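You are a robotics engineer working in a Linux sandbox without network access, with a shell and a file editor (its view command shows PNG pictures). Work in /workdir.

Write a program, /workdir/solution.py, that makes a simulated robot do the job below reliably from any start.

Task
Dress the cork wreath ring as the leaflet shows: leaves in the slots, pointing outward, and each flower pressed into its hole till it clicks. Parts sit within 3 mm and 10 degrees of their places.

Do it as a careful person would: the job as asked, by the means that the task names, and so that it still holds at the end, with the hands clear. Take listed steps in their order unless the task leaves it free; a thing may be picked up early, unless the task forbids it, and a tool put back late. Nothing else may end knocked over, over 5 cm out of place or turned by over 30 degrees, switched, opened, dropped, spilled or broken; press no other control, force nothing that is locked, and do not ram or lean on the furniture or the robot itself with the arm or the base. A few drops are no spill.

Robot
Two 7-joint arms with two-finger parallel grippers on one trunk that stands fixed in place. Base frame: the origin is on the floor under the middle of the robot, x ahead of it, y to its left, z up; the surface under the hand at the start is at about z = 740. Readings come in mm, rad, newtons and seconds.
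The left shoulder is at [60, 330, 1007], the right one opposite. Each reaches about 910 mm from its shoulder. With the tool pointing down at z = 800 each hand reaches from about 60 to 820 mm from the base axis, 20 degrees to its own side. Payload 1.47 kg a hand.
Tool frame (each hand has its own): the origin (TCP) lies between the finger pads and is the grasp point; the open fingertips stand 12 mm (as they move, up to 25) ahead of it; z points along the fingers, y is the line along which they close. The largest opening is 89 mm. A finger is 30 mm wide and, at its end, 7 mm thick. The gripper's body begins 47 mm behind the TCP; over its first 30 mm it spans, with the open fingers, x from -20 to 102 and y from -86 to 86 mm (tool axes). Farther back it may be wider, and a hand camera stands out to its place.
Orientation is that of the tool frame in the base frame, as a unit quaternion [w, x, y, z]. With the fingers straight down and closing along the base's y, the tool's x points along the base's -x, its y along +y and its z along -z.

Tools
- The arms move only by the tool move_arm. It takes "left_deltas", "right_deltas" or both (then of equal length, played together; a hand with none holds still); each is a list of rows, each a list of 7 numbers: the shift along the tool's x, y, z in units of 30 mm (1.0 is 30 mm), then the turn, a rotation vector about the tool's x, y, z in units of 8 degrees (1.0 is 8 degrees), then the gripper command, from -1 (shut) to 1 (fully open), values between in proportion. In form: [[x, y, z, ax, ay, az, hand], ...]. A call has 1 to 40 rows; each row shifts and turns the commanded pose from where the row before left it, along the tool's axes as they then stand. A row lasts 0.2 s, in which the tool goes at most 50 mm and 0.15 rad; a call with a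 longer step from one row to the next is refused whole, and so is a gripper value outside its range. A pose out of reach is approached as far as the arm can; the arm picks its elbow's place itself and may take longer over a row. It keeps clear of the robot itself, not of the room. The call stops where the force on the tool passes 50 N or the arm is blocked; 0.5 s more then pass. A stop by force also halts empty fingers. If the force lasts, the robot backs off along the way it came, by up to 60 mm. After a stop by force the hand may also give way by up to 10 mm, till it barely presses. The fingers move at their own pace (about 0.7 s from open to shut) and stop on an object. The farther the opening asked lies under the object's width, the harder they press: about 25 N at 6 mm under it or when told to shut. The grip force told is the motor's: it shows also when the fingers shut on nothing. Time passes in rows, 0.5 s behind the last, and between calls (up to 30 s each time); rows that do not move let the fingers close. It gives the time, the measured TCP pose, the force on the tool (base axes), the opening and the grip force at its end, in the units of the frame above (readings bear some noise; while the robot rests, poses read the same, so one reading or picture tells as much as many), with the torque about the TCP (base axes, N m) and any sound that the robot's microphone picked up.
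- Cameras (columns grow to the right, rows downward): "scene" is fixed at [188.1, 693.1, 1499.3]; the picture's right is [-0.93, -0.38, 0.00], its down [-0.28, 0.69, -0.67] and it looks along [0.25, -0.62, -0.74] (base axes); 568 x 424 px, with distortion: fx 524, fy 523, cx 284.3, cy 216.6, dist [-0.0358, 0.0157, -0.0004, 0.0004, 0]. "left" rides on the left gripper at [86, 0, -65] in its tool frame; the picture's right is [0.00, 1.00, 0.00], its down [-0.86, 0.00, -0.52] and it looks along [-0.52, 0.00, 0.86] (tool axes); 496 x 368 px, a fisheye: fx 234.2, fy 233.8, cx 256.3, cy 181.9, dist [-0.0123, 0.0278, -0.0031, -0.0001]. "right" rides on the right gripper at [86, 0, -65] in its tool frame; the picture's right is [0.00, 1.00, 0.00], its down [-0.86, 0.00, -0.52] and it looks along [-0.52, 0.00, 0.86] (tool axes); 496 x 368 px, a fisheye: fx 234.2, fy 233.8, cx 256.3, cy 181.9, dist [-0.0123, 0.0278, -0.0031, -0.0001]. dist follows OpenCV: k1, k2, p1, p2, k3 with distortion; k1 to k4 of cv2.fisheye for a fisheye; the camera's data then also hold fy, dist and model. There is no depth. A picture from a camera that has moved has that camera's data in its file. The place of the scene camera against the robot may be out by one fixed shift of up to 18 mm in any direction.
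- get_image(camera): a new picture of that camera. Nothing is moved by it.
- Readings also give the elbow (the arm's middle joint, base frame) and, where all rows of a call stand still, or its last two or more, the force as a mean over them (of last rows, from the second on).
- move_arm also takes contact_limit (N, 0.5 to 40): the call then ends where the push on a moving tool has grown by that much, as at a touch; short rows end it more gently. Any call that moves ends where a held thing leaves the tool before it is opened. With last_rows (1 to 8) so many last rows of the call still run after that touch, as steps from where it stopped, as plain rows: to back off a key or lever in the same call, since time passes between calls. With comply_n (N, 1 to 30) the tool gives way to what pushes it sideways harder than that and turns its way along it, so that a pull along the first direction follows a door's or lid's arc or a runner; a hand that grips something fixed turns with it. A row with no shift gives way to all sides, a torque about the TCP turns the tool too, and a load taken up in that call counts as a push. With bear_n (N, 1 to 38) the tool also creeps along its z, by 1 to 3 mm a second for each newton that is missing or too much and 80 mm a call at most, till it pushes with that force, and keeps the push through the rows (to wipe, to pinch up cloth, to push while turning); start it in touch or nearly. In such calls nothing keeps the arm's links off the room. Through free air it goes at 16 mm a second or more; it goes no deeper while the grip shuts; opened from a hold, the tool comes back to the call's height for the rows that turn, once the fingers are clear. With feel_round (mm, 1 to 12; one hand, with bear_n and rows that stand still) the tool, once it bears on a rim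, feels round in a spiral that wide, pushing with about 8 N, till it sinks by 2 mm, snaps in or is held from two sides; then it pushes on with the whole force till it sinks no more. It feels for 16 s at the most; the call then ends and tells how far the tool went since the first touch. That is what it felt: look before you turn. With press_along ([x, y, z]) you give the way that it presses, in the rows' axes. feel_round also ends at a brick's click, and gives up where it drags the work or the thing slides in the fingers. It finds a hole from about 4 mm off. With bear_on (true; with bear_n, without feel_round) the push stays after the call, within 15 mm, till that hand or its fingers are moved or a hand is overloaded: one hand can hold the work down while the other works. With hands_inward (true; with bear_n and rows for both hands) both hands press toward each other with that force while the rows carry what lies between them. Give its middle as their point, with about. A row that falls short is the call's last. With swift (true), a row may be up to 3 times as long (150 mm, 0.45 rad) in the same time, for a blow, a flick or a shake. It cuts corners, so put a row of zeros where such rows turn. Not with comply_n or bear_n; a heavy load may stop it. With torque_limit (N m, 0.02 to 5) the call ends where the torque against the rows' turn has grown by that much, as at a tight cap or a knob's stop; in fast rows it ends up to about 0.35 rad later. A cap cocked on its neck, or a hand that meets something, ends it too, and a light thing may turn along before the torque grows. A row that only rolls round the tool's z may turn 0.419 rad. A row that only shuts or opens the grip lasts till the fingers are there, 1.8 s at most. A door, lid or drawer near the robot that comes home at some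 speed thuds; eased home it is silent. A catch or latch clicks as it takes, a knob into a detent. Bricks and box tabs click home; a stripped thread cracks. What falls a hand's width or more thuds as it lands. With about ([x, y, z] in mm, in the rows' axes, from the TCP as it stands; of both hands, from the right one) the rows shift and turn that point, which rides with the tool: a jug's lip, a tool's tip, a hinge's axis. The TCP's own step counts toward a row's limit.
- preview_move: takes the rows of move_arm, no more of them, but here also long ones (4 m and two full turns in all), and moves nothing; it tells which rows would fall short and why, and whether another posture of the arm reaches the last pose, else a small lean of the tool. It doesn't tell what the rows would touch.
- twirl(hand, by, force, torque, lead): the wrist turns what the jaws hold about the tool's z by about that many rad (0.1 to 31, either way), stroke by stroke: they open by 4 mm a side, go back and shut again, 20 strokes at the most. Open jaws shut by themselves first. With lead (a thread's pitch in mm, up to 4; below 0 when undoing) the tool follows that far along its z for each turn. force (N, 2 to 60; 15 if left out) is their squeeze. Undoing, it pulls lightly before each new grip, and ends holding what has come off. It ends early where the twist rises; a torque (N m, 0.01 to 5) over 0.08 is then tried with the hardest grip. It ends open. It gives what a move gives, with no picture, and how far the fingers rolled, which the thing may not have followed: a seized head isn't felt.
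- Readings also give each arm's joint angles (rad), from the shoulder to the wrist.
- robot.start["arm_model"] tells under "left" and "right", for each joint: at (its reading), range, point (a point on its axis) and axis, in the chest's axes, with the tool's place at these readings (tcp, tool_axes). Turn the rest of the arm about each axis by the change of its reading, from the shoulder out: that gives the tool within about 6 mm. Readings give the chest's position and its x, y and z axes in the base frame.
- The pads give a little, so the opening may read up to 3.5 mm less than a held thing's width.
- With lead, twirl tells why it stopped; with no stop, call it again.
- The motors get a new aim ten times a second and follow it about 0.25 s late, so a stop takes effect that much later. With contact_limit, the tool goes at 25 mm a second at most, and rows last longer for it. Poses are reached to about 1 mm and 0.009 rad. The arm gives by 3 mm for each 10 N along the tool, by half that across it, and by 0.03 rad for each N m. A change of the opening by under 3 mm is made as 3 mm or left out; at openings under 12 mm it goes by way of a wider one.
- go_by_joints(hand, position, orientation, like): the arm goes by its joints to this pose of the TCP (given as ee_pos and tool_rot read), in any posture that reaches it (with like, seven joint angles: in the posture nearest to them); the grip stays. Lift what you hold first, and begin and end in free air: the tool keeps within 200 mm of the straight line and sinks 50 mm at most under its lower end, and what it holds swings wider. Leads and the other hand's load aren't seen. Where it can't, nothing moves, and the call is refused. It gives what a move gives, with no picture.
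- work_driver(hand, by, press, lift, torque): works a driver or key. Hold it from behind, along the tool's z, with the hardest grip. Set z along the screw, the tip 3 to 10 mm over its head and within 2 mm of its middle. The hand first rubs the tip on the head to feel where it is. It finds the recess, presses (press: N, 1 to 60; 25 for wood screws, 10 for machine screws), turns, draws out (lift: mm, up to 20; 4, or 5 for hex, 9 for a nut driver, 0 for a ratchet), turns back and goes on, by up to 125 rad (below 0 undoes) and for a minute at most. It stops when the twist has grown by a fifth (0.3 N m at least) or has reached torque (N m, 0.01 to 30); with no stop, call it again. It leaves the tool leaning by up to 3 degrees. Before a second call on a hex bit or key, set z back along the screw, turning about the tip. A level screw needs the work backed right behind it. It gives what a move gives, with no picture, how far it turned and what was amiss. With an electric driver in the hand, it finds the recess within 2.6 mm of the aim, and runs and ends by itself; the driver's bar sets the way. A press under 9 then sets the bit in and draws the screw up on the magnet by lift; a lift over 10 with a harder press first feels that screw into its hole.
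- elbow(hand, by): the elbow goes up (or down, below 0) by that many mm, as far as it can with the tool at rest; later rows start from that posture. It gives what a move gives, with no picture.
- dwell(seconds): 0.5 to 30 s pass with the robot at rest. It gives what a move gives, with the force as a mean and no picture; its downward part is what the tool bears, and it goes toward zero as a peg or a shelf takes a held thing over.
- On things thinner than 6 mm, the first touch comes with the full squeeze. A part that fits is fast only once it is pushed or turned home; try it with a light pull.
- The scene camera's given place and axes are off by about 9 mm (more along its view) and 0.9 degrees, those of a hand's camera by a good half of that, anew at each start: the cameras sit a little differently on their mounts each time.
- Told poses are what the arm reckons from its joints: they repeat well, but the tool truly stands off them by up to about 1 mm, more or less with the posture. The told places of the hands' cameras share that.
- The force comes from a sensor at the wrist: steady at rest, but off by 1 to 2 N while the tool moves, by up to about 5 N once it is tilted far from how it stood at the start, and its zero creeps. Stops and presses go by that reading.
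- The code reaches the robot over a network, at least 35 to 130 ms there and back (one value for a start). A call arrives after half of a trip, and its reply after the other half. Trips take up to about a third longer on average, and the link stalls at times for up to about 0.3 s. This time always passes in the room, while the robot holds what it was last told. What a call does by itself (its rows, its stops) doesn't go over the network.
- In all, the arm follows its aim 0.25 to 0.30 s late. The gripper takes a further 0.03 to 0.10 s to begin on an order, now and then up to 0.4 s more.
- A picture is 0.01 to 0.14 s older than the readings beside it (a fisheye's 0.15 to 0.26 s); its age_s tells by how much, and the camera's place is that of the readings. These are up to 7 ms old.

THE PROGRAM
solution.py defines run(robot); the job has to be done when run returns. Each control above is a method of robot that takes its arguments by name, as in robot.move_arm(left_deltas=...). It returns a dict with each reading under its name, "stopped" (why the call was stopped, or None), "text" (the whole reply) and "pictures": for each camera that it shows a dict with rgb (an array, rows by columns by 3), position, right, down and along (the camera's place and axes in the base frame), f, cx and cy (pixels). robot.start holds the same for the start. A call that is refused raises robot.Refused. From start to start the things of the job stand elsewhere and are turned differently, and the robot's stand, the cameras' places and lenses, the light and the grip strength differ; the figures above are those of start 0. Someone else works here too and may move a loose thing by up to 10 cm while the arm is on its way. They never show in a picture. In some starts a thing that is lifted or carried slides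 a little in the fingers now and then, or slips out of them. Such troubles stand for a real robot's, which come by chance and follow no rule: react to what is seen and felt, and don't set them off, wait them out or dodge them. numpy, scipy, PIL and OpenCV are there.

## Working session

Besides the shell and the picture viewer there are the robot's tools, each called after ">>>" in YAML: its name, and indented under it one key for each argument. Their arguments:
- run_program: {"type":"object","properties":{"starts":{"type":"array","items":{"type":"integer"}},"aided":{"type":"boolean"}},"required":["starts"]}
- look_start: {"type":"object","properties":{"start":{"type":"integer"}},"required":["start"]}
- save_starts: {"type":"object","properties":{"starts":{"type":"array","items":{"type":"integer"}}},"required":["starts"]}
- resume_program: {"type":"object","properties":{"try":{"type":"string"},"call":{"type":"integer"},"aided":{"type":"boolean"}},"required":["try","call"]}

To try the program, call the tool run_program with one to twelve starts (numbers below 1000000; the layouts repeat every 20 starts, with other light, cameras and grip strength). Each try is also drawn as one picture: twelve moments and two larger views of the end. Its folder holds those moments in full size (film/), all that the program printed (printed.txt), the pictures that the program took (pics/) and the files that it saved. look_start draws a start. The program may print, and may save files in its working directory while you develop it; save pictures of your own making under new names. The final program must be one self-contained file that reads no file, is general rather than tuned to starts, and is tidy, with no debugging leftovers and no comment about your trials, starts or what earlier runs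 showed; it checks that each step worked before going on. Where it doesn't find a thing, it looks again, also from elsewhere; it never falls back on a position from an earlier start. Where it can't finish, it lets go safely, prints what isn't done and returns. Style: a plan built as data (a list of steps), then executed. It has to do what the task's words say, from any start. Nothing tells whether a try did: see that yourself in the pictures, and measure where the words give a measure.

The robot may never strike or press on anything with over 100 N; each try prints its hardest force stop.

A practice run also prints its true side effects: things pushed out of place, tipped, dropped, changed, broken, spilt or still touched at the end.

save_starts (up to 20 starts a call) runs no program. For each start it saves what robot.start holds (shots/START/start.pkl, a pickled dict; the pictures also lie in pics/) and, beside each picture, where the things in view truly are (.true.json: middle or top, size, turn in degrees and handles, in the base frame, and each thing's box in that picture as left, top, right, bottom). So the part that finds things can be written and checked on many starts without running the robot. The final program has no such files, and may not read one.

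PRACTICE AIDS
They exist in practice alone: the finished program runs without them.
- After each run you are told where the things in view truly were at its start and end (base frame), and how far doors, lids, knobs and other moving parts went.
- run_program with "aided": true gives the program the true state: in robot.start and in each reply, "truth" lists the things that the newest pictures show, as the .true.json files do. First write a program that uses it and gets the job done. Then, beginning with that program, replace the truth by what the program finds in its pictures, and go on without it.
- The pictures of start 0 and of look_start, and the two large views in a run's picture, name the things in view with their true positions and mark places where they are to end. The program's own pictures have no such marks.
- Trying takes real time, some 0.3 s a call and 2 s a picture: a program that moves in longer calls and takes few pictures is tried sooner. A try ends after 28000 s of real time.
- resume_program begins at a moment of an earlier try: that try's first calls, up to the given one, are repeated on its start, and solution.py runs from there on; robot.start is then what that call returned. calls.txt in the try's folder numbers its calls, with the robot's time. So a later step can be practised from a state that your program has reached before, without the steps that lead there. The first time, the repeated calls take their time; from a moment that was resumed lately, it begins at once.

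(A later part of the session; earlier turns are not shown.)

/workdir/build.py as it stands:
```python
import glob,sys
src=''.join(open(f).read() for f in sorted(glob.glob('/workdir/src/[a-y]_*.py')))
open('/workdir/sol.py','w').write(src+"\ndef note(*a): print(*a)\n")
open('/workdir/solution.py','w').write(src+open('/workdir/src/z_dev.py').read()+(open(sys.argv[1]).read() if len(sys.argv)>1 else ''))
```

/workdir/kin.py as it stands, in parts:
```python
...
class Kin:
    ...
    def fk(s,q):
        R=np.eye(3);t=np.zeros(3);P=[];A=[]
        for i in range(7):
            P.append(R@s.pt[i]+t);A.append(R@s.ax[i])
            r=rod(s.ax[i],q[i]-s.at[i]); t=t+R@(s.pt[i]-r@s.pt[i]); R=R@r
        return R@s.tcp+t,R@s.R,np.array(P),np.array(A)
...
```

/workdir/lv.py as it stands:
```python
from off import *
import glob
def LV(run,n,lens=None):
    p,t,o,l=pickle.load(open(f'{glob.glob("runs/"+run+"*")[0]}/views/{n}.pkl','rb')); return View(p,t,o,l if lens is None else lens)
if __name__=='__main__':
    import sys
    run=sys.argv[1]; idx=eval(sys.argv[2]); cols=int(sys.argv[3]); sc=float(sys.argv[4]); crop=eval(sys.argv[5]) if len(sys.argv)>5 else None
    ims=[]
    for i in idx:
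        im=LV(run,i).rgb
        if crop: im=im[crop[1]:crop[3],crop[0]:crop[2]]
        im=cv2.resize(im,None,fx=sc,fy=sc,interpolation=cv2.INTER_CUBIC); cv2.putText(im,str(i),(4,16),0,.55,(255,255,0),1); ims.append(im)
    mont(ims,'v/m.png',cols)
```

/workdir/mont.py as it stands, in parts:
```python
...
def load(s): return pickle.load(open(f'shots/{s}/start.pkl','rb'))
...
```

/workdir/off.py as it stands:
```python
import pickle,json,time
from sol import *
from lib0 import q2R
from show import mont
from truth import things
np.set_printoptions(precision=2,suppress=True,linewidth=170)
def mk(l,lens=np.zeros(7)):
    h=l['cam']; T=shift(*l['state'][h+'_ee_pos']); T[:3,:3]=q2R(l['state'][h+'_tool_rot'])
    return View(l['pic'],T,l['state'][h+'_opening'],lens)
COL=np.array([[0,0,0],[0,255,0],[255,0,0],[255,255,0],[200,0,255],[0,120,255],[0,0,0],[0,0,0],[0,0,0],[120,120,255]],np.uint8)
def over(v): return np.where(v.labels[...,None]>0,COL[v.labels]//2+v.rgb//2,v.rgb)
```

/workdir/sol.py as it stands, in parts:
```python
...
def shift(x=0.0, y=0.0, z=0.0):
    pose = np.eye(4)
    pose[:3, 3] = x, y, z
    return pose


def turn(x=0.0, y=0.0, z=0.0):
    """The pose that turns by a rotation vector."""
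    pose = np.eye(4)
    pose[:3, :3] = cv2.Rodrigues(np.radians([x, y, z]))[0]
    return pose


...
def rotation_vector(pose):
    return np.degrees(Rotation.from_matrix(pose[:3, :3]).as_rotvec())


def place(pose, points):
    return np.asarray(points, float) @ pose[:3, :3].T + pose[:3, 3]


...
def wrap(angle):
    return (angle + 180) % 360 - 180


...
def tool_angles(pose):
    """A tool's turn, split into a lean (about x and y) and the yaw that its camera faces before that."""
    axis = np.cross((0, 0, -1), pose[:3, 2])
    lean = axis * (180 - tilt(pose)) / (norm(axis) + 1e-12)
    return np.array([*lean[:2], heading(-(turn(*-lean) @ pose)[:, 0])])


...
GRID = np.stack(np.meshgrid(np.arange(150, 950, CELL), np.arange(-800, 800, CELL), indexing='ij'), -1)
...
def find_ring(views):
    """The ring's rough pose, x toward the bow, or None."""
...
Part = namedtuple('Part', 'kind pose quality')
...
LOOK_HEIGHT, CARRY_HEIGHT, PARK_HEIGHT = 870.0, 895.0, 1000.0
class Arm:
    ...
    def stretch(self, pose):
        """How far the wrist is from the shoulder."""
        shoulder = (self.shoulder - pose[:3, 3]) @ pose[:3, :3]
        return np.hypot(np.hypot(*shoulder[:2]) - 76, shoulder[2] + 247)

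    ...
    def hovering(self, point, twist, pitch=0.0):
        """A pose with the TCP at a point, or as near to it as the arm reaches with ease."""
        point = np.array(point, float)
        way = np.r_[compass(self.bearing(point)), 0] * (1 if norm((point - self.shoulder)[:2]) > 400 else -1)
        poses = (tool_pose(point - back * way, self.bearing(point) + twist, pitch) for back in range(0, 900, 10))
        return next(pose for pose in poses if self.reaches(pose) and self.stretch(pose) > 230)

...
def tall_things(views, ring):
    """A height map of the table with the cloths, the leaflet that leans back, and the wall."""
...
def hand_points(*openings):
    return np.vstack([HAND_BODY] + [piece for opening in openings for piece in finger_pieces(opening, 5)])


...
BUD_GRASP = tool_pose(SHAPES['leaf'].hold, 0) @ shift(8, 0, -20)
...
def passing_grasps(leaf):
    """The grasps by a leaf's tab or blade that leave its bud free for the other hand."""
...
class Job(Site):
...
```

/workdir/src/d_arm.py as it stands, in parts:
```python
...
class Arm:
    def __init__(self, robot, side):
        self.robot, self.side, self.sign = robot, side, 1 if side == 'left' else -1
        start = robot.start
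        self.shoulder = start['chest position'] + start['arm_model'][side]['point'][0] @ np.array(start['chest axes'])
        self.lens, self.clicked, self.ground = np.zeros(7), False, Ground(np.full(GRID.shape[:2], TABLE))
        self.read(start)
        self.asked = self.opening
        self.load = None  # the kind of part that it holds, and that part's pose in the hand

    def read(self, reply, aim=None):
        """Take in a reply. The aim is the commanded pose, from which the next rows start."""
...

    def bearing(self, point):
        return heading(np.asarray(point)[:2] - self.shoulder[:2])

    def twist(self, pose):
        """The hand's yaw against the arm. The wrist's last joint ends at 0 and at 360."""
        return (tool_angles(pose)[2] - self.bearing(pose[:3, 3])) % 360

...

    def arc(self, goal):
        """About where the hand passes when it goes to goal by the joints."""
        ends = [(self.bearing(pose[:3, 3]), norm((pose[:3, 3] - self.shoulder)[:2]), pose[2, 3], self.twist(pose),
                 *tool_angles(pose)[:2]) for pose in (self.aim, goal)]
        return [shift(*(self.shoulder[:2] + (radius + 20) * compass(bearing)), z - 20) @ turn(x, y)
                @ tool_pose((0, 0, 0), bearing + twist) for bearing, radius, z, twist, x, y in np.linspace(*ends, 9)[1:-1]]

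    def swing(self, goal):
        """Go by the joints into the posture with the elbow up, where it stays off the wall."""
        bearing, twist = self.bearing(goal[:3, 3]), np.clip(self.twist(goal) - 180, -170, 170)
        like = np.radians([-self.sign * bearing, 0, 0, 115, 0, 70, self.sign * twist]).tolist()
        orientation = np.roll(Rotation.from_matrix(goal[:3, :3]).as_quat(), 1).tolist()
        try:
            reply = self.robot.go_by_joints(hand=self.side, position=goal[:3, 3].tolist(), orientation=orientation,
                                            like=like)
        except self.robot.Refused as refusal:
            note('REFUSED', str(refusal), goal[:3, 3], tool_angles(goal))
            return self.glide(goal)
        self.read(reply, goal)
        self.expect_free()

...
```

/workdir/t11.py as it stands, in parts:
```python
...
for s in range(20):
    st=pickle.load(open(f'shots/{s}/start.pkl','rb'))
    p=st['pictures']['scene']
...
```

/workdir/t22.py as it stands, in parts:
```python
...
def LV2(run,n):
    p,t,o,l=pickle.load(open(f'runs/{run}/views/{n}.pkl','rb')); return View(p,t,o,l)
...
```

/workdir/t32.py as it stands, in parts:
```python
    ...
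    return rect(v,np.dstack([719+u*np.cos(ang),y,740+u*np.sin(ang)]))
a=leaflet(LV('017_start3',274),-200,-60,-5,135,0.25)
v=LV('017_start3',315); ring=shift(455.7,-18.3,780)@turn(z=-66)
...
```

View /workdir/runs/019_start34/film.png

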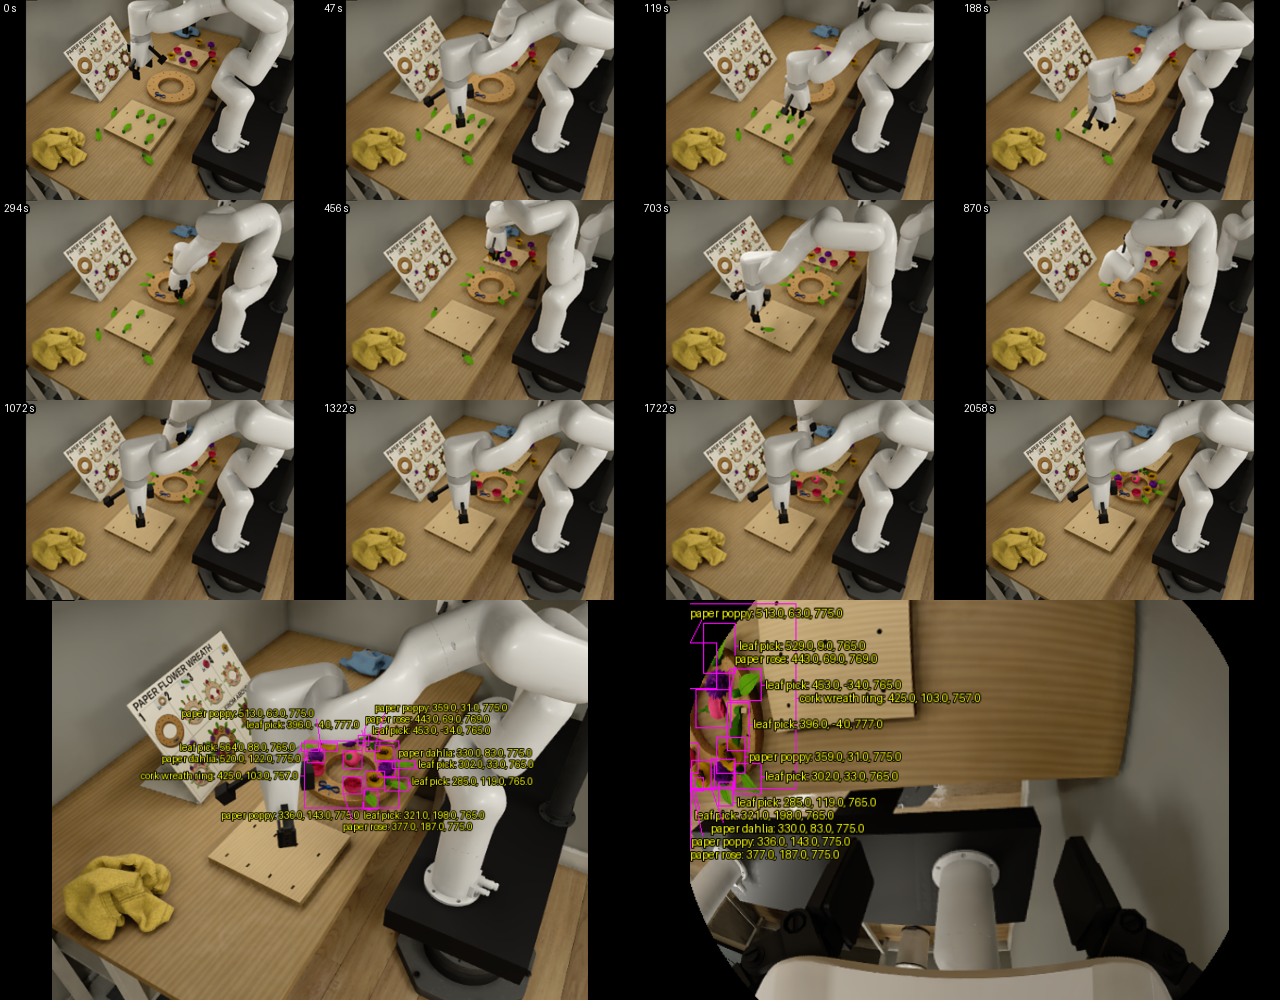

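View /workdir/v/m.png

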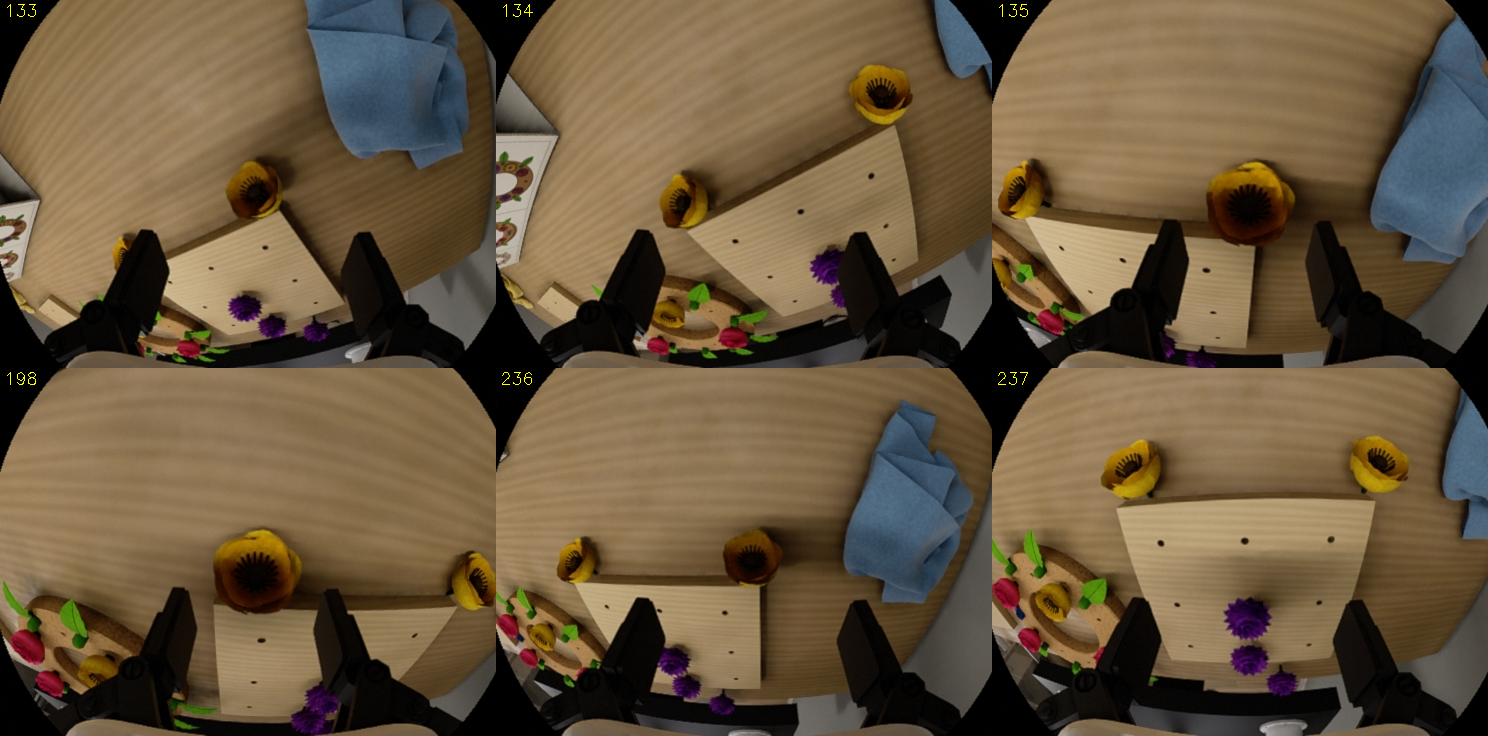

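```bash
cd /workdir && for s in 35 20 37; do echo == $s; grep -v "^0s" runs/019_start$s/elbow.txt | head -14; done; awk '$2>1226 && $2<1242' runs/019_start35/calls.txt | tr '\n' ';'; grep -A3 "^12[23].s" runs/019_start35/log.txt | head -5 | cut -c1-150; cat > t34.py <<'E'
from lv import *
from kin import Kin
np.set_printoptions(precision=3)
st=pickle.load(open('shots/14/start.pkl','rb'))
for h in ('left','right'):
    K=Kin(st,h); print(K.lim.T); p,R,P,A=K.fk(np.zeros(7)); print(p,R,P,A,sep='\n')
print(st['arm_model']['right'].keys(), st['right_joint angles'], st['right_elbow'])
for s in (34,22,31,28,37,21,30):
    V=[LV(f'019_start{s}',n) for n in range(12,20)]
    ring=find_ring(V); T=tall_things(V,ring); print(s,ring[:2,3], GRID[100][(T[100]>1300)][:,1].max()-30 if (T[100]>1300).any() else None)
E
python3 t34.py
```

```text
== 35
700s [-8.9 -487.0 1249.8] [327.0 -269.6 870.1]
701s [-9.0 -486.0 1251.0] [327.4 -269.9 870.4]
703s [-9.0 -486.0 1251.0] [327.4 -269.9 870.4]
1231s [99.9 -468.1 1267.9] [492.3 -344.1 827.4]
1234s [129.1 -510.0 1234.0] [492.7 -344.0 792.4]
1235s [129.1 -510.0 1234.0] [492.7 -344.0 792.4]
1237s [110.0 -483.9 1257.0] [493.0 -344.0 814.9]
== 20
1209s [-3.9 -507.2 1238.1] [294.8 -233.2 870.2]
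1210s [-4.0 -505.9 1238.1] [295.2 -233.5 870.4]
1212s [-4.0 -505.9 1238.1] [295.2 -233.4 870.5]
== 37
1749s [-80.1 -476.1 1224.8] [311.8 -359.7 870.1]
1750s [-80.0 -476.0 1226.0] [312.2 -360.0 870.4]
808 1227.4 s move_arm;809 1229.5 s go_by_joints;810 1230.7 s move_arm;811 1230.8 s get_image;812 1233.6 s move_arm;813 1235.2 s move_arm;814 1236.8 s move_arm;815 1238.4 s move_arm;816 1239.2 s move_arm;817 1240.4 s elbow;1225s p138 part dahlia [515.9 -330.0 764.7] 55.15 0.07 -148.78 0.85 (0.17 [19.3 -31.8 -148.8])
1231s p139 still 0.89 [19.3 -31.8 -148.8] 0.17
1235s p139 grip 43.30 [1.1 -0.9 0.6] [-0.3 0.1 -0.4]
1253s p140 held [1.0 -1.0 0.0] [-0.0 1.0 -0.0]
1253s p140 try hole 8 0
[[-3.054 -2.025 -3.054 -0.052 -3.054 -1.658 -3.054]
 [ 3.054  2.059  3.054  3.159  3.054  3.107  3.054]]
[ -41.47   330.102 1889.251]
[[-1.  0. -0.]
 [-0. -1. -0.]
 [-0. -0.  1.]]
[[  59.668  330.124 1006.9  ]
 [  59.668  330.124 1006.9  ]
 [  59.671  330.158 1299.881]
 [ 112.132  330.103 1299.91 ]
 [  34.605  330.145 1642.477]
 [  34.605  330.145 1642.477]
 [ -41.419  330.092 1739.451]]
[[ 0.  0. -1.]
 [-0.  1.  0.]
 [ 0. -0. -1.]
 [-0.  1.  0.]
 [ 0.  0. -1.]
 [-0.  1.  0.]
 [ 0.  0. -1.]]
[[-3.054 -2.025 -3.054 -0.052 -3.054 -1.658 -3.054]
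 [ 3.054  2.059  3.054  3.159  3.054  3.107  3.054]]
[ -41.26  -329.891 1889.23 ]
[[-1.  0. -0.]
 [-0. -1.  0.]
 [-0.  0.  1.]]
[[  59.932 -329.876 1006.9  ]
 [  59.932 -329.876 1006.9  ]
 [  59.909 -329.822 1299.9  ]
 [ 112.387 -329.825 1299.909]
 [  34.857 -329.86  1642.463]
 [  34.857 -329.86  1642.463]
 [ -41.168 -329.913 1739.43 ]]
[[ 0.  0.  1.]
 [-0.  1.  0.]
 [-0.  0.  1.]
 [-0.  1. -0.]
 [-0.  0.  1.]
 [-0.  1. -0.]
 [-0.  0.  1.]]
dict_keys(['at', 'range', 'point', 'axis', 'slides', 'tcp', 'tool_axes']) [0.48, -0.002, 0.096, 1.963, 0.0, 1.178, -2.566] [104.0, -301.9, 1300.0]
34 [437.5 125. ] -587.5
22 [572.5 135. ] -587.5
31 [452.5 135. ] -587.5
28 [457.5  57.5] -637.5
37 [580.   52.5] -632.5
21 [412.5  35. ] -685.0
30 [510.   22.5] -682.5
```

```bash
cd /workdir && python3 - <<'E'
def sub(f,a,b):
    s=open(f).read(); assert s.count(a)==1,(f,a,s.count(a)); open(f,'w').write(s.replace(a,b))
sub('src/d_arm.py','''        start = robot.start
        self.shoulder = start['chest position'] + start['arm_model'][side]['point'][0] @ np.array(start['chest axes'])
''','''        start, chest = robot.start, shift(*robot.start['chest position'])
        chest[:3, :3], self.model = np.transpose(start['chest axes']), start['arm_model'][side]
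        self.chest, self.shoulder = chest, place(chest, self.model['point'][0])
''')
sub('src/d_arm.py','''    def bearing(self, point):
''','''    def forward(self, joints):
        """The hand's pose at these joint angles."""
        pose, model, hand = self.chest, self.model, shift(*self.model['tcp'])
        for point, axis, change in zip(np.array(model['point']), model['axis'], np.subtract(joints, model['at'])):
            pose = pose @ shift(*point) @ turn(*np.degrees(change) * np.array(axis)) @ shift(*-point)
        hand[:3, :3] = np.transpose(model['tool_axes'])
        return pose @ hand

    def posture(self, goal):
        """The joint angles for a pose with the elbow straight up, where it stays off the wall."""
        def misfit(joints):
            error = inv(goal) @ self.forward(joints)
            return np.r_[error[:3, 3], 4 * rotation_vector(error), 300 * joints[2]]

        guess = [-self.sign * self.bearing(goal[:3, 3]), 0, 0, 115, 0, 70, self.sign * (self.twist(goal) - 180)]
        joints = least_squares(misfit, np.radians(guess), method='lm', ftol=1e-3, xtol=1e-3).x
        return np.clip(np.radians(wrap(np.degrees(joints))), *np.transpose(self.model['range']) * 0.97)

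    def bearing(self, point):
''')
s=open('src/d_arm.py').read()
a=s.index("    def arc(self"); b=s.index("        orientation = np.roll")
s=s[:a]+'''    def arc(self, goal):
        """Where the hand passes when it goes to goal by the joints."""
        return [self.forward(joints) for joints in np.linspace(self.joints, self.posture(goal), 11)[1:-1]]

    def swing(self, goal):
        """Go by the joints."""
'''+s[b:]
s=s.replace("like=like)","like=self.posture(goal).tolist())")
open('src/d_arm.py','w').write(s)
E
python3 build.py; cat > t35.py <<'E'
from lv import *
from kin import Kin
import time
np.set_printoptions(precision=2)
for s in (14,0):
  st=pickle.load(open(f'shots/{s}/start.pkl','rb'))
  class R: start=st
  J=Job(R)
  for arm in J.arms: print(np.abs(arm.forward(arm.joints)-arm.pose).max())
  K={a.side:Kin(st,a.side) for a in J.arms}
  rows=[]; t=time.time()
  for run in (['019_start34','019_start35','019_start37','019_start21'] if s==14 else ['019_start20','019_start28','019_start36','017_start3']):
    last={}
    for f in sorted(glob.glob(f'runs/{run}/views/*.pkl'),key=lambda f:int(f.split('/')[-1][:-4])):
        p,tool,o,l=pickle.load(open(f,'rb'))
        key=tuple(np.round(l,2))
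        if not l.any(): continue
        last.setdefault('order',[]); 
        if key not in last['order']: last['order'].append(key)
        arm=J.arms[1-last['order'].index(key)]   # the right arm surveys first
        q=arm.posture(tool); pp,RR,P,A=K[arm.side].fk(q)
        dip=0
        if arm.side in last and tool[2,3]>865 and last[arm.side][1][2,3]>865:
            arm.joints=last[arm.side][0]
            low=lambda T: place(T,hand_points(89))[:,2].min()
            dip=min(low(T) for T in arm.arc(tool))
        last[arm.side]=q,tool
        rows.append((arm.sign,norm(pp-tool[:3,3]),*q,arm.sign*P[3][1],arm.sign*P[5][1],dip or 999,int(f.split('/')[-1][:-4]),int(run[9:])))
  rows=np.array(rows); print(len(rows),(time.time()-t)/len(rows))
  for sg in (1,-1):
    r=rows[rows[:,0]==sg]; print(r.min(0),r.max(0),sep='\n')
  print(rows[np.argsort(-rows[:,1])[:5]]); print(rows[np.argsort(rows[:,11])[:6]])
E
python3 t35.py
```

```text
0.19279857763837072
0.44169594153618164
765 0.025691845837761376
[  1.     0.    -0.85  -0.76   0.     0.86  -0.44   0.16  -2.96 168.62 -81.95 844.84  16.    21.  ]
[   1.      0.07    0.9     1.01    0.      2.95    0.67    1.81    2.96  416.86  604.64 1046.37  249.     37.  ]
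[  -1.      0.     -1.01   -0.83    0.      0.87   -1.31   -0.25   -2.5   136.07 -153.47  848.07   12.     21.  ]
[  -1.      0.03    1.09    0.96    0.      2.98    1.64    1.8     2.47  463.07  574.52 1048.33  280.     37.  ]
[[  1.     0.07   0.47   1.01   0.     0.86   0.     1.3   -2.96 205.76  47.81 999.    31.    37.  ]
 [  1.     0.06   0.57   0.95   0.     0.96  -0.01   1.26   2.73 185.95  -0.8  999.    59.    37.  ]
 [  1.     0.06   0.62   0.93   0.     1.01   0.02   1.23  -2.71 175.28 -26.69 999.    42.    35.  ]
 [  1.     0.06   0.47   0.91   0.     1.12  -0.     1.11  -2.96 210.71  56.15 999.    30.    37.  ]
 [  1.     0.06  -0.09   0.9    0.     0.99   0.     1.25  -1.66 353.91 385.83 858.37  22.    37.  ]]
[[  1.     0.01  -0.27  -0.45   0.     2.74   0.1    1.08   2.39 308.45 390.94 844.84  73.    21.  ]
 [  1.     0.01   0.28  -0.37   0.     2.67   0.02   1.08  -2.02 345.94 260.25 844.87  46.    21.  ]
 [  1.     0.01  -0.39   0.01   0.     2.3   -0.04   1.08  -1.69 350.68 466.71 846.46  61.    21.  ]
 [  1.     0.    -0.15  -0.34   0.     2.65   0.02   1.08  -1.49 322.83 369.32 846.95  60.    21.  ]
 [  1.     0.01   0.19   0.07   0.     2.22  -0.     1.09  -2.1  316.24 256.81 847.28  47.    21.  ]
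 [  1.     0.01  -0.71  -0.36   0.     2.66  -0.02   1.08   2.03 295.25 494.2  847.72  72.    21.  ]]
0.34823872797551303
0.10899885909293516
708 0.02674631614469539
[   1.      0.     -0.87   -0.82    0.      0.86   -0.59    0.16   -2.96  139.79 -119.71  846.47   16.      3.  ]
[   1.      0.02    0.93    0.97    0.      2.99    0.45    1.69    2.96  470.49  629.1  1046.72  265.     36.  ]
[  -1.      0.     -1.17   -0.8     0.      1.23   -0.98    0.09   -2.96  140.99 -131.48  834.66   12.      3.  ]
[  -1.      0.05    1.02    0.83    0.      2.98    1.68    1.66    2.96  426.9   553.77 1046.54  316.     36.  ]
[[ -1.     0.05   0.09   0.72   0.     1.36   0.05   0.82  -1.23 308.11 276.62 848.28 248.     3.  ]
 [ -1.     0.05   0.1    0.69   0.     1.41   0.06   0.79  -1.24 307.97 275.74 868.57 245.     3.  ]
 [ -1.     0.05   0.1    0.68   0.     1.44   0.06   0.78  -1.24 307.27 273.68 864.29 221.     3.  ]
 [ -1.     0.05   0.09   0.54   0.     1.78   0.22   0.35  -1.39 311.91 283.81 837.27 224.     3.  ]
 [ -1.     0.05   0.41   0.75   0.     1.49  -0.67   0.9    1.78 234.73 107.72 999.   274.     3.  ]]
[[ -1.     0.04   0.29   0.39   0.     2.02  -0.08   0.24  -0.94 284.31 203.38 834.66 225.     3.  ]
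 [ -1.     0.03   0.25   0.04   0.     2.53   0.02   0.09  -1.07 314.49 253.25 835.45 226.     3.  ]
 [ -1.     0.05   0.09   0.54   0.     1.78   0.22   0.35  -1.39 311.91 283.81 837.27 224.     3.  ]
 [ -1.     0.04   0.3    0.51   0.     1.7   -0.02   0.68  -0.99 273.3  177.85 845.06 222.     3.  ]
 [ -1.     0.04   0.3    0.52   0.     1.69  -0.02   0.68  -0.99 273.52 179.41 845.07 246.     3.  ]
 [ -1.     0.05   0.29   0.55   0.     1.65  -0.02   0.7   -0.99 273.2  180.61 845.51 249.     3.  ]]
```

```bash
cd /workdir && cat > t36.py <<'E'
from t22 import *
from kin import Kin
np.set_printoptions(precision=1)
st=pickle.load(open(f'shots/14/start.pkl','rb'))
class R: start=st
J=Job(R); arm=J.arms[1]; K=Kin(st,'right'); rows=[]
for run in sorted(d[5:] for d in glob.glob('runs/01[79]_*')):
    V=[LV2(run,n) for n in range(12,20)]
    ring=find_ring(V); T=tall_things(V,ring); wall=GRID[100][(T[100]>1300)][:,1].max()-30 if (T[100]>1300).any() else -900
    key=None; r=[]
    for n in range(12,len(glob.glob(f'runs/{run}/views/*.pkl'))):
        p,tool,o,l=pickle.load(open(f'runs/{run}/views/{n}.pkl','rb'))
        key=key or tuple(l)
        if tuple(l)!=key or tool[1,3]>-100: continue
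        q=arm.posture(tool); pp,RR,P,A=K.fk(q)
        r.append((P[3][1]-wall,P[5][1]-wall,n,*tool[:3,3],*tool_angles(tool),arm.stretch(tool)))
    r=np.array(r); print(run,ring[1,3],wall,r[r[:,0].argmin()],r[r[:,1].argmin()][1:])
E
python3 t36.py
```

```text
017_start1 35.0 -680.0 [ 212.5  457.7   88.   159.9 -200.4  870.3   -7.4   11.8 -117.9  189.7] [ 189.9  117.   392.3 -529.1  869.8    0.     0.1  164.1  330.8]
017_start10 25.0 -685.0 [ 280.6  468.2  101.   271.2 -169.9  870.1    0.3    0.  -164.7  218. ] [ 186.3  108.   502.2 -530.1  869.6   -0.     0.   167.6  423.9]Traceback (most recent call last):
  File "/workdir/t36.py", line 9, in <module>
    ring=find_ring(V); T=tall_things(V,ring); wall=GRID[100][(T[100]>1300)][:,1].max()-30 if (T[100]>1300).any() else -900
                         ~~~~~~~~~~~^^^^^^^^
  File "/workdir/sol.py", line 838, in tall_things
    tint, (ahead, aside) = share(views, blueness, TABLE + 10), np.moveaxis(GRID - ring[:2, 3], -1, 0)
                                                                                  ~~~~^^^^^^^
TypeError: 'NoneType' object is not subscriptable
```

```bash
cd /workdir && python3 - <<'E'
s=open('t36.py').read()
s=s.replace("ring=find_ring(V);","L=[l for l in open(f'runs/{run}/log.txt') if l.split()[2]=='ring'][0]; ring=shift(*np.array(re.findall(r'\\[([^\\]]*)\\]',L)[0].split(),float),764);")
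open('t36.py','w').write(s)
E
python3 t36.py 2>&1 | sed 's/  */ /g'
```

```text
017_start1 31.2 -680.0 [ 212.5 457.7 88. 159.9 -200.4 870.3 -7.4 11.8 -117.9 189.7] [ 189.9 117. 392.3 -529.1 869.8 0. 0.1 164.1 330.8]
017_start10 25.3 -685.0 [ 280.6 468.2 101. 271.2 -169.9 870.1 0.3 0. -164.7 218. ] [ 186.3 108. 502.2 -530.1 869.6 -0. 0. 167.6 423.9]
017_start11 127.8 -590.0 [ 199.2 365.7 157. 289.6 -183.1 869.8 0.1 0. -129.3 225.1] [ 142.8 111. 320.6 -352.7 812.1 36. 1.5 -87.1 245.3]
017_start13 -53.9 -735.0 [ 302.6 153.6 113. 573.8 -494. 816.4 31.9 2.2 -86. 528.8] [ 153.6 113. 573.8 -494. 816.4 31.9 2.2 -86. 528.8]
017_start18 50.0 -637.5 [ 227.9 424.8 82. 263.9 -164.5 869.9 0.1 -0.1 115.7 216.1] [ 195.8 109. 581.3 -460.4 870. -0.1 -0.1 -97.5 474. ]
017_start19 5.4 -685.0 [ 228.6 464.6 143. 216.1 -165. 869.8 0.1 0.1 -159.4 186.9] [ 199.4 119. 290.8 -536.1 870.4 0. 0.1 157. 258.8]
017_start3 -20.8 -735.0 [ 333.8 467.3 131. 267.7 -236.5 870.5 0. 0. -140.1 187.8] [ 221.4 298. 407.8 -510.1 827.7 8.9 15.4 149.8 402.5]
017_start4 88.2 -630.0 [ 176. 437.2 88. 199.5 -129.9 869.9 0.2 0.2 -149. 200.4] [ 131.2 126. 515.6 -401.4 811.6 36.2 -2.8 -94.2 420.9]
017_start5 11.5 -682.5 [ 276.2 152.3 116. 549.8 -442.4 817.3 32.4 0.6 -89.2 477.4] [ 152.3 116. 549.8 -442.4 817.3 32.4 0.6 -89.2 477.4]
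017_start6 20.2 -730.0 [ 303. 171.5 105. 693.2 -587.2 870. -0. -0.2 -107.1 616.7] [ 171.5 105. 693.2 -587.2 870. -0. -0.2 -107.1 616.7]
017_start7 51.3 -637.5 [ 246.2 157.8 112. 698.7 -498.8 870.3 0.1 -0.1 -99.5 594.8] [ 157.8 112. 698.7 -498.8 870.3 0.1 -0.1 -99.5 594.8]
017_start9 88.1 -632.5 [ 249.7 428. 78. 296.1 -160.7 869.7 -0.2 -0.1 -125.5 241.1] [ 174.4 113. 490.7 -484.3 870.2 -0.1 -0.2 173. 396.1]
019_start20 -25.5 -735.0 [ 318.6 532.8 95. 201.4 -173.9 870.1 -4.5 13.1 -160.6 224.3] [ 208.5 115. 276.4 -521.5 827.6 12.8 12.8 135. 303.8]
019_start21 36.7 -685.0 [ 221.9 465.2 93. 162.7 -198.4 869.8 -7.4 11.9 -117.8 192.4] [ 197.2 118. 389.5 -527.1 869.7 -0.1 0.1 164.3 327.3]
019_start22 127.5 -587.5 [ 194.3 327.9 108. 281.5 -227.7 869.8 0. 0. -138.6 200.7] [ 184. 83. 498.3 -419. 870. -0.2 0. -93.6 387.2]
019_start23 -31.4 -732.5 [ 344.6 266.9 120. 593.1 -373.3 823.7 26.6 24.7 -46.9 586.4] [ 218.2 134. 406. -510.9 828.2 8.9 15.5 150. 401.9]
019_start28 62.7 -637.5 [ 210.6 398.2 112. 193.3 -208.8 869.8 -2.2 13.9 -171.5 198.2] [ 172.4 128. 441.9 -495.8 869.9 -0.1 -0.1 170.5 357.1]
019_start30 19.9 -682.5 [ 275.8 464.2 86. 268.9 -171.7 870.1 0.2 0. -165.2 215.8] [ 182.6 93. 502.3 -531.6 869.8 -0. -0.1 167.4 424.2]
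019_start31 132.5 -587.5 [ 157.4 351.2 125. 190.4 -204.9 869.9 -2.3 13.9 -169.7 198.1] [ 143.1 120. 532.6 -465.4 870.3 -0. 0. 175.8 430.1]
019_start32 -21.5 -735.0 [ 337.7 200.8 109. 561.9 -566.2 869.8 0.1 0.1 -85.1 491.8] [ 199.7 111. 363.4 -583.7 870.3 0.1 0.1 -85.1 338.7]
019_start34 134.2 -587.5 [ 134.8 400.4 216. 195.8 -123.2 870. 0.1 0. -147.1 203.3] [ 206.8 232. 286.9 -403.5 870. 0.2 0.3 145.6 197.9]
019_start35 -79.7 -785.0 [ 352.3 210.5 114. 594.5 -567.5 828.2 8.9 15.4 150.1 592.9] [ 210.5 114. 594.5 -567.5 828.2 8.9 15.4 150.1 592.9]
019_start36 -37.2 -737.5 [ 317.8 194.9 119. 622.9 -516.4 827.8 12.8 12.8 135. 594.6] [ 183.7 116. 531.3 -590.9 869.8 -0. -0.2 162.1 474.7]
019_start37 52.6 -632.5 [ 262.8 156.7 116. 445.8 -393.7 817.2 32.2 -1. -91.4 356.8] [ 156.7 116. 445.8 -393.7 817.2 32.2 -1. -91.4 356.8]
```

```bash
cd /workdir && cat > t37.py <<'E'
from lv import *
from kin import Kin
np.set_printoptions(precision=2)
st=pickle.load(open(f'shots/14/start.pkl','rb'))
class R: start=st
J=Job(R)
poses={'U':turn(y=8)@turn(x=180),'S+':turn(x=90),'S-':turn(x=-90),'T':turn(x=56)}
for ring in ((439,126),(405,-29),(580,50),(536,-79),(574,136)):
  for giver,taker in (J.arms,J.arms[::-1]):
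    K=Kin(st,taker.side); out=[]
    for nm,P in poses.items():
      for g in passing_grasps(Part('leaf',shift(450,300,760)@P,1)):
        held=g.held
        axes = np.array([held[2, :3], BUD_GRASP[:3, 2], BUD_GRASP[:3, 0]])
        half = np.arccos(np.clip(axes[0] @ axes[1], -1, 1)) / 2
        wanted = [(0, -arm.sign * np.sin(half), -np.cos(half)) for arm in (giver, taker)] + [(0, 0, 1)]
        leaf = shift(np.clip(ring[0], 430, 530), ring[1] / 2, PARK_HEIGHT - 20)
        leaf[:3, :3] = Rotation.align_vectors(wanted, axes, [1, 1, half > 1.2])[0].as_matrix()
        goal=leaf @ BUD_GRASP @ shift(z=-110)
        if any(np.allclose(goal,o[0],atol=3e-2*1) for o in out): continue
        taker.joints=taker.posture(taker.hovering((340, taker.sign * max(340, taker.sign * ring[1] + 450), PARK_HEIGHT), 180))
        q=taker.posture(goal); e=inv(goal)@taker.forward(q)
        Q=np.linspace(taker.joints,q,11)
        H=np.array([place(taker.forward(j),hand_points(32)) for j in Q])
        gp=place(leaf@inv(held),hand_points(3))
        out.append((goal,np.r_[np.degrees(half),q,norm(e[:3,3]),norm(rotation_vector(e)),H[...,2].min(),max((taker.sign*K.fk(j)[2][[3,5],1]).max() for j in Q),min(norm(h[::7,None]-gp[::7],axis=-1).min() for h in H)]))
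    r=np.array([o[1] for o in out]); print(ring,taker.side,len(r)); print(r.min(0),r.max(0),sep='\n')
E
python3 t37.py 2>&1 | sed 's/  */ /g'
```

```text
(439, 126) right 9
[ 45. 0.01 -0.27 0. 2.17 0.86 1.04 -2.61 0. 0. 912.73 337.23 81.86]
[ 90. 0.38 0.17 0. 2.45 1.61 1.61 2.69 0. 0. 975.09 346.44 117.17]
(439, 126) left 9
[ 45. -0.34 -0.35 0. 2.21 0.82 1.32 -2.61 0. 0. 898.84 525.87 81.86]
[ 90. 0.02 0.22 0. 2.38 1.31 1.8 2.48 0. 0. 974.75 525.87 117.17]
(405, -29) right 9
[ 45. -0.22 -0.37 0. 2.24 0.84 1.22 -2.62 0. 0. 908.68 443.21 81.86]
[ 90. 0.17 0.16 0. 2.46 1.41 1.73 2.57 0. 0. 975.09 444.77 117.17]
(405, -29) left 9
[ 45. -0.13 -0.35 0. 2.23 0.85 1.15 -2.62 0. 0. 912.73 397.57 81.86]
[ 90. 0.25 0.15 0. 2.47 1.49 1.69 2.62 0. 0. 975.09 399.64 117.17]
(580, 50) right 9
[ 45. -0.08 -0.01 0. 1.88 0.84 1.17 -2.51 0. 0. 912.73 381.49 81.86]
[ 90. 0.22 0.4 0. 2.12 1.54 1.66 2.6 0. 0. 975.09 386.14 117.17]
(580, 50) left 9
[ 45. -0.19 -0.04 0. 1.9 0.83 1.26 -2.5 0. 0. 912.73 460.6 81.86]
[ 90. 0.1 0.41 0. 2.1 1.45 1.73 2.53 0. 0. 975.09 466.14 117.17]
(536, -79) right 9
[ 45. -0.23 -0.04 0. 1.9 0.82 1.29 -2.5 0. 0. 912.73 484.88 81.86]
[ 90. 0.07 0.42 0. 2.09 1.42 1.75 2.51 0. 0. 975.09 489.62 117.17]
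(536, -79) left 9
[ 45. -0.04 -0. 0. 1.87 0.85 1.15 -2.51 0. 0. 912.73 360.04 81.86]
[ 90. 0.25 0.39 0. 2.12 1.57 1.64 2.62 0. 0. 975.09 362.81 117.17]
(574, 136) right 9
[ 45. 0.02 0.02 0. 1.85 0.85 1.1 -2.51 0. 0. 912.73 337.23 81.86]
[ 90. 0.31 0.39 0. 2.12 1.62 1.6 2.66 0. 0. 975.09 337.23 117.17]
(574, 136) left 9
[ 45. -0.29 -0.04 0. 1.89 0.81 1.34 -2.5 0. 0. 909.86 534.75 81.86]
[ 90. 0. 0.44 0. 2.06 1.38 1.79 2.46 0. 0. 975.09 536.68 117.17]
```

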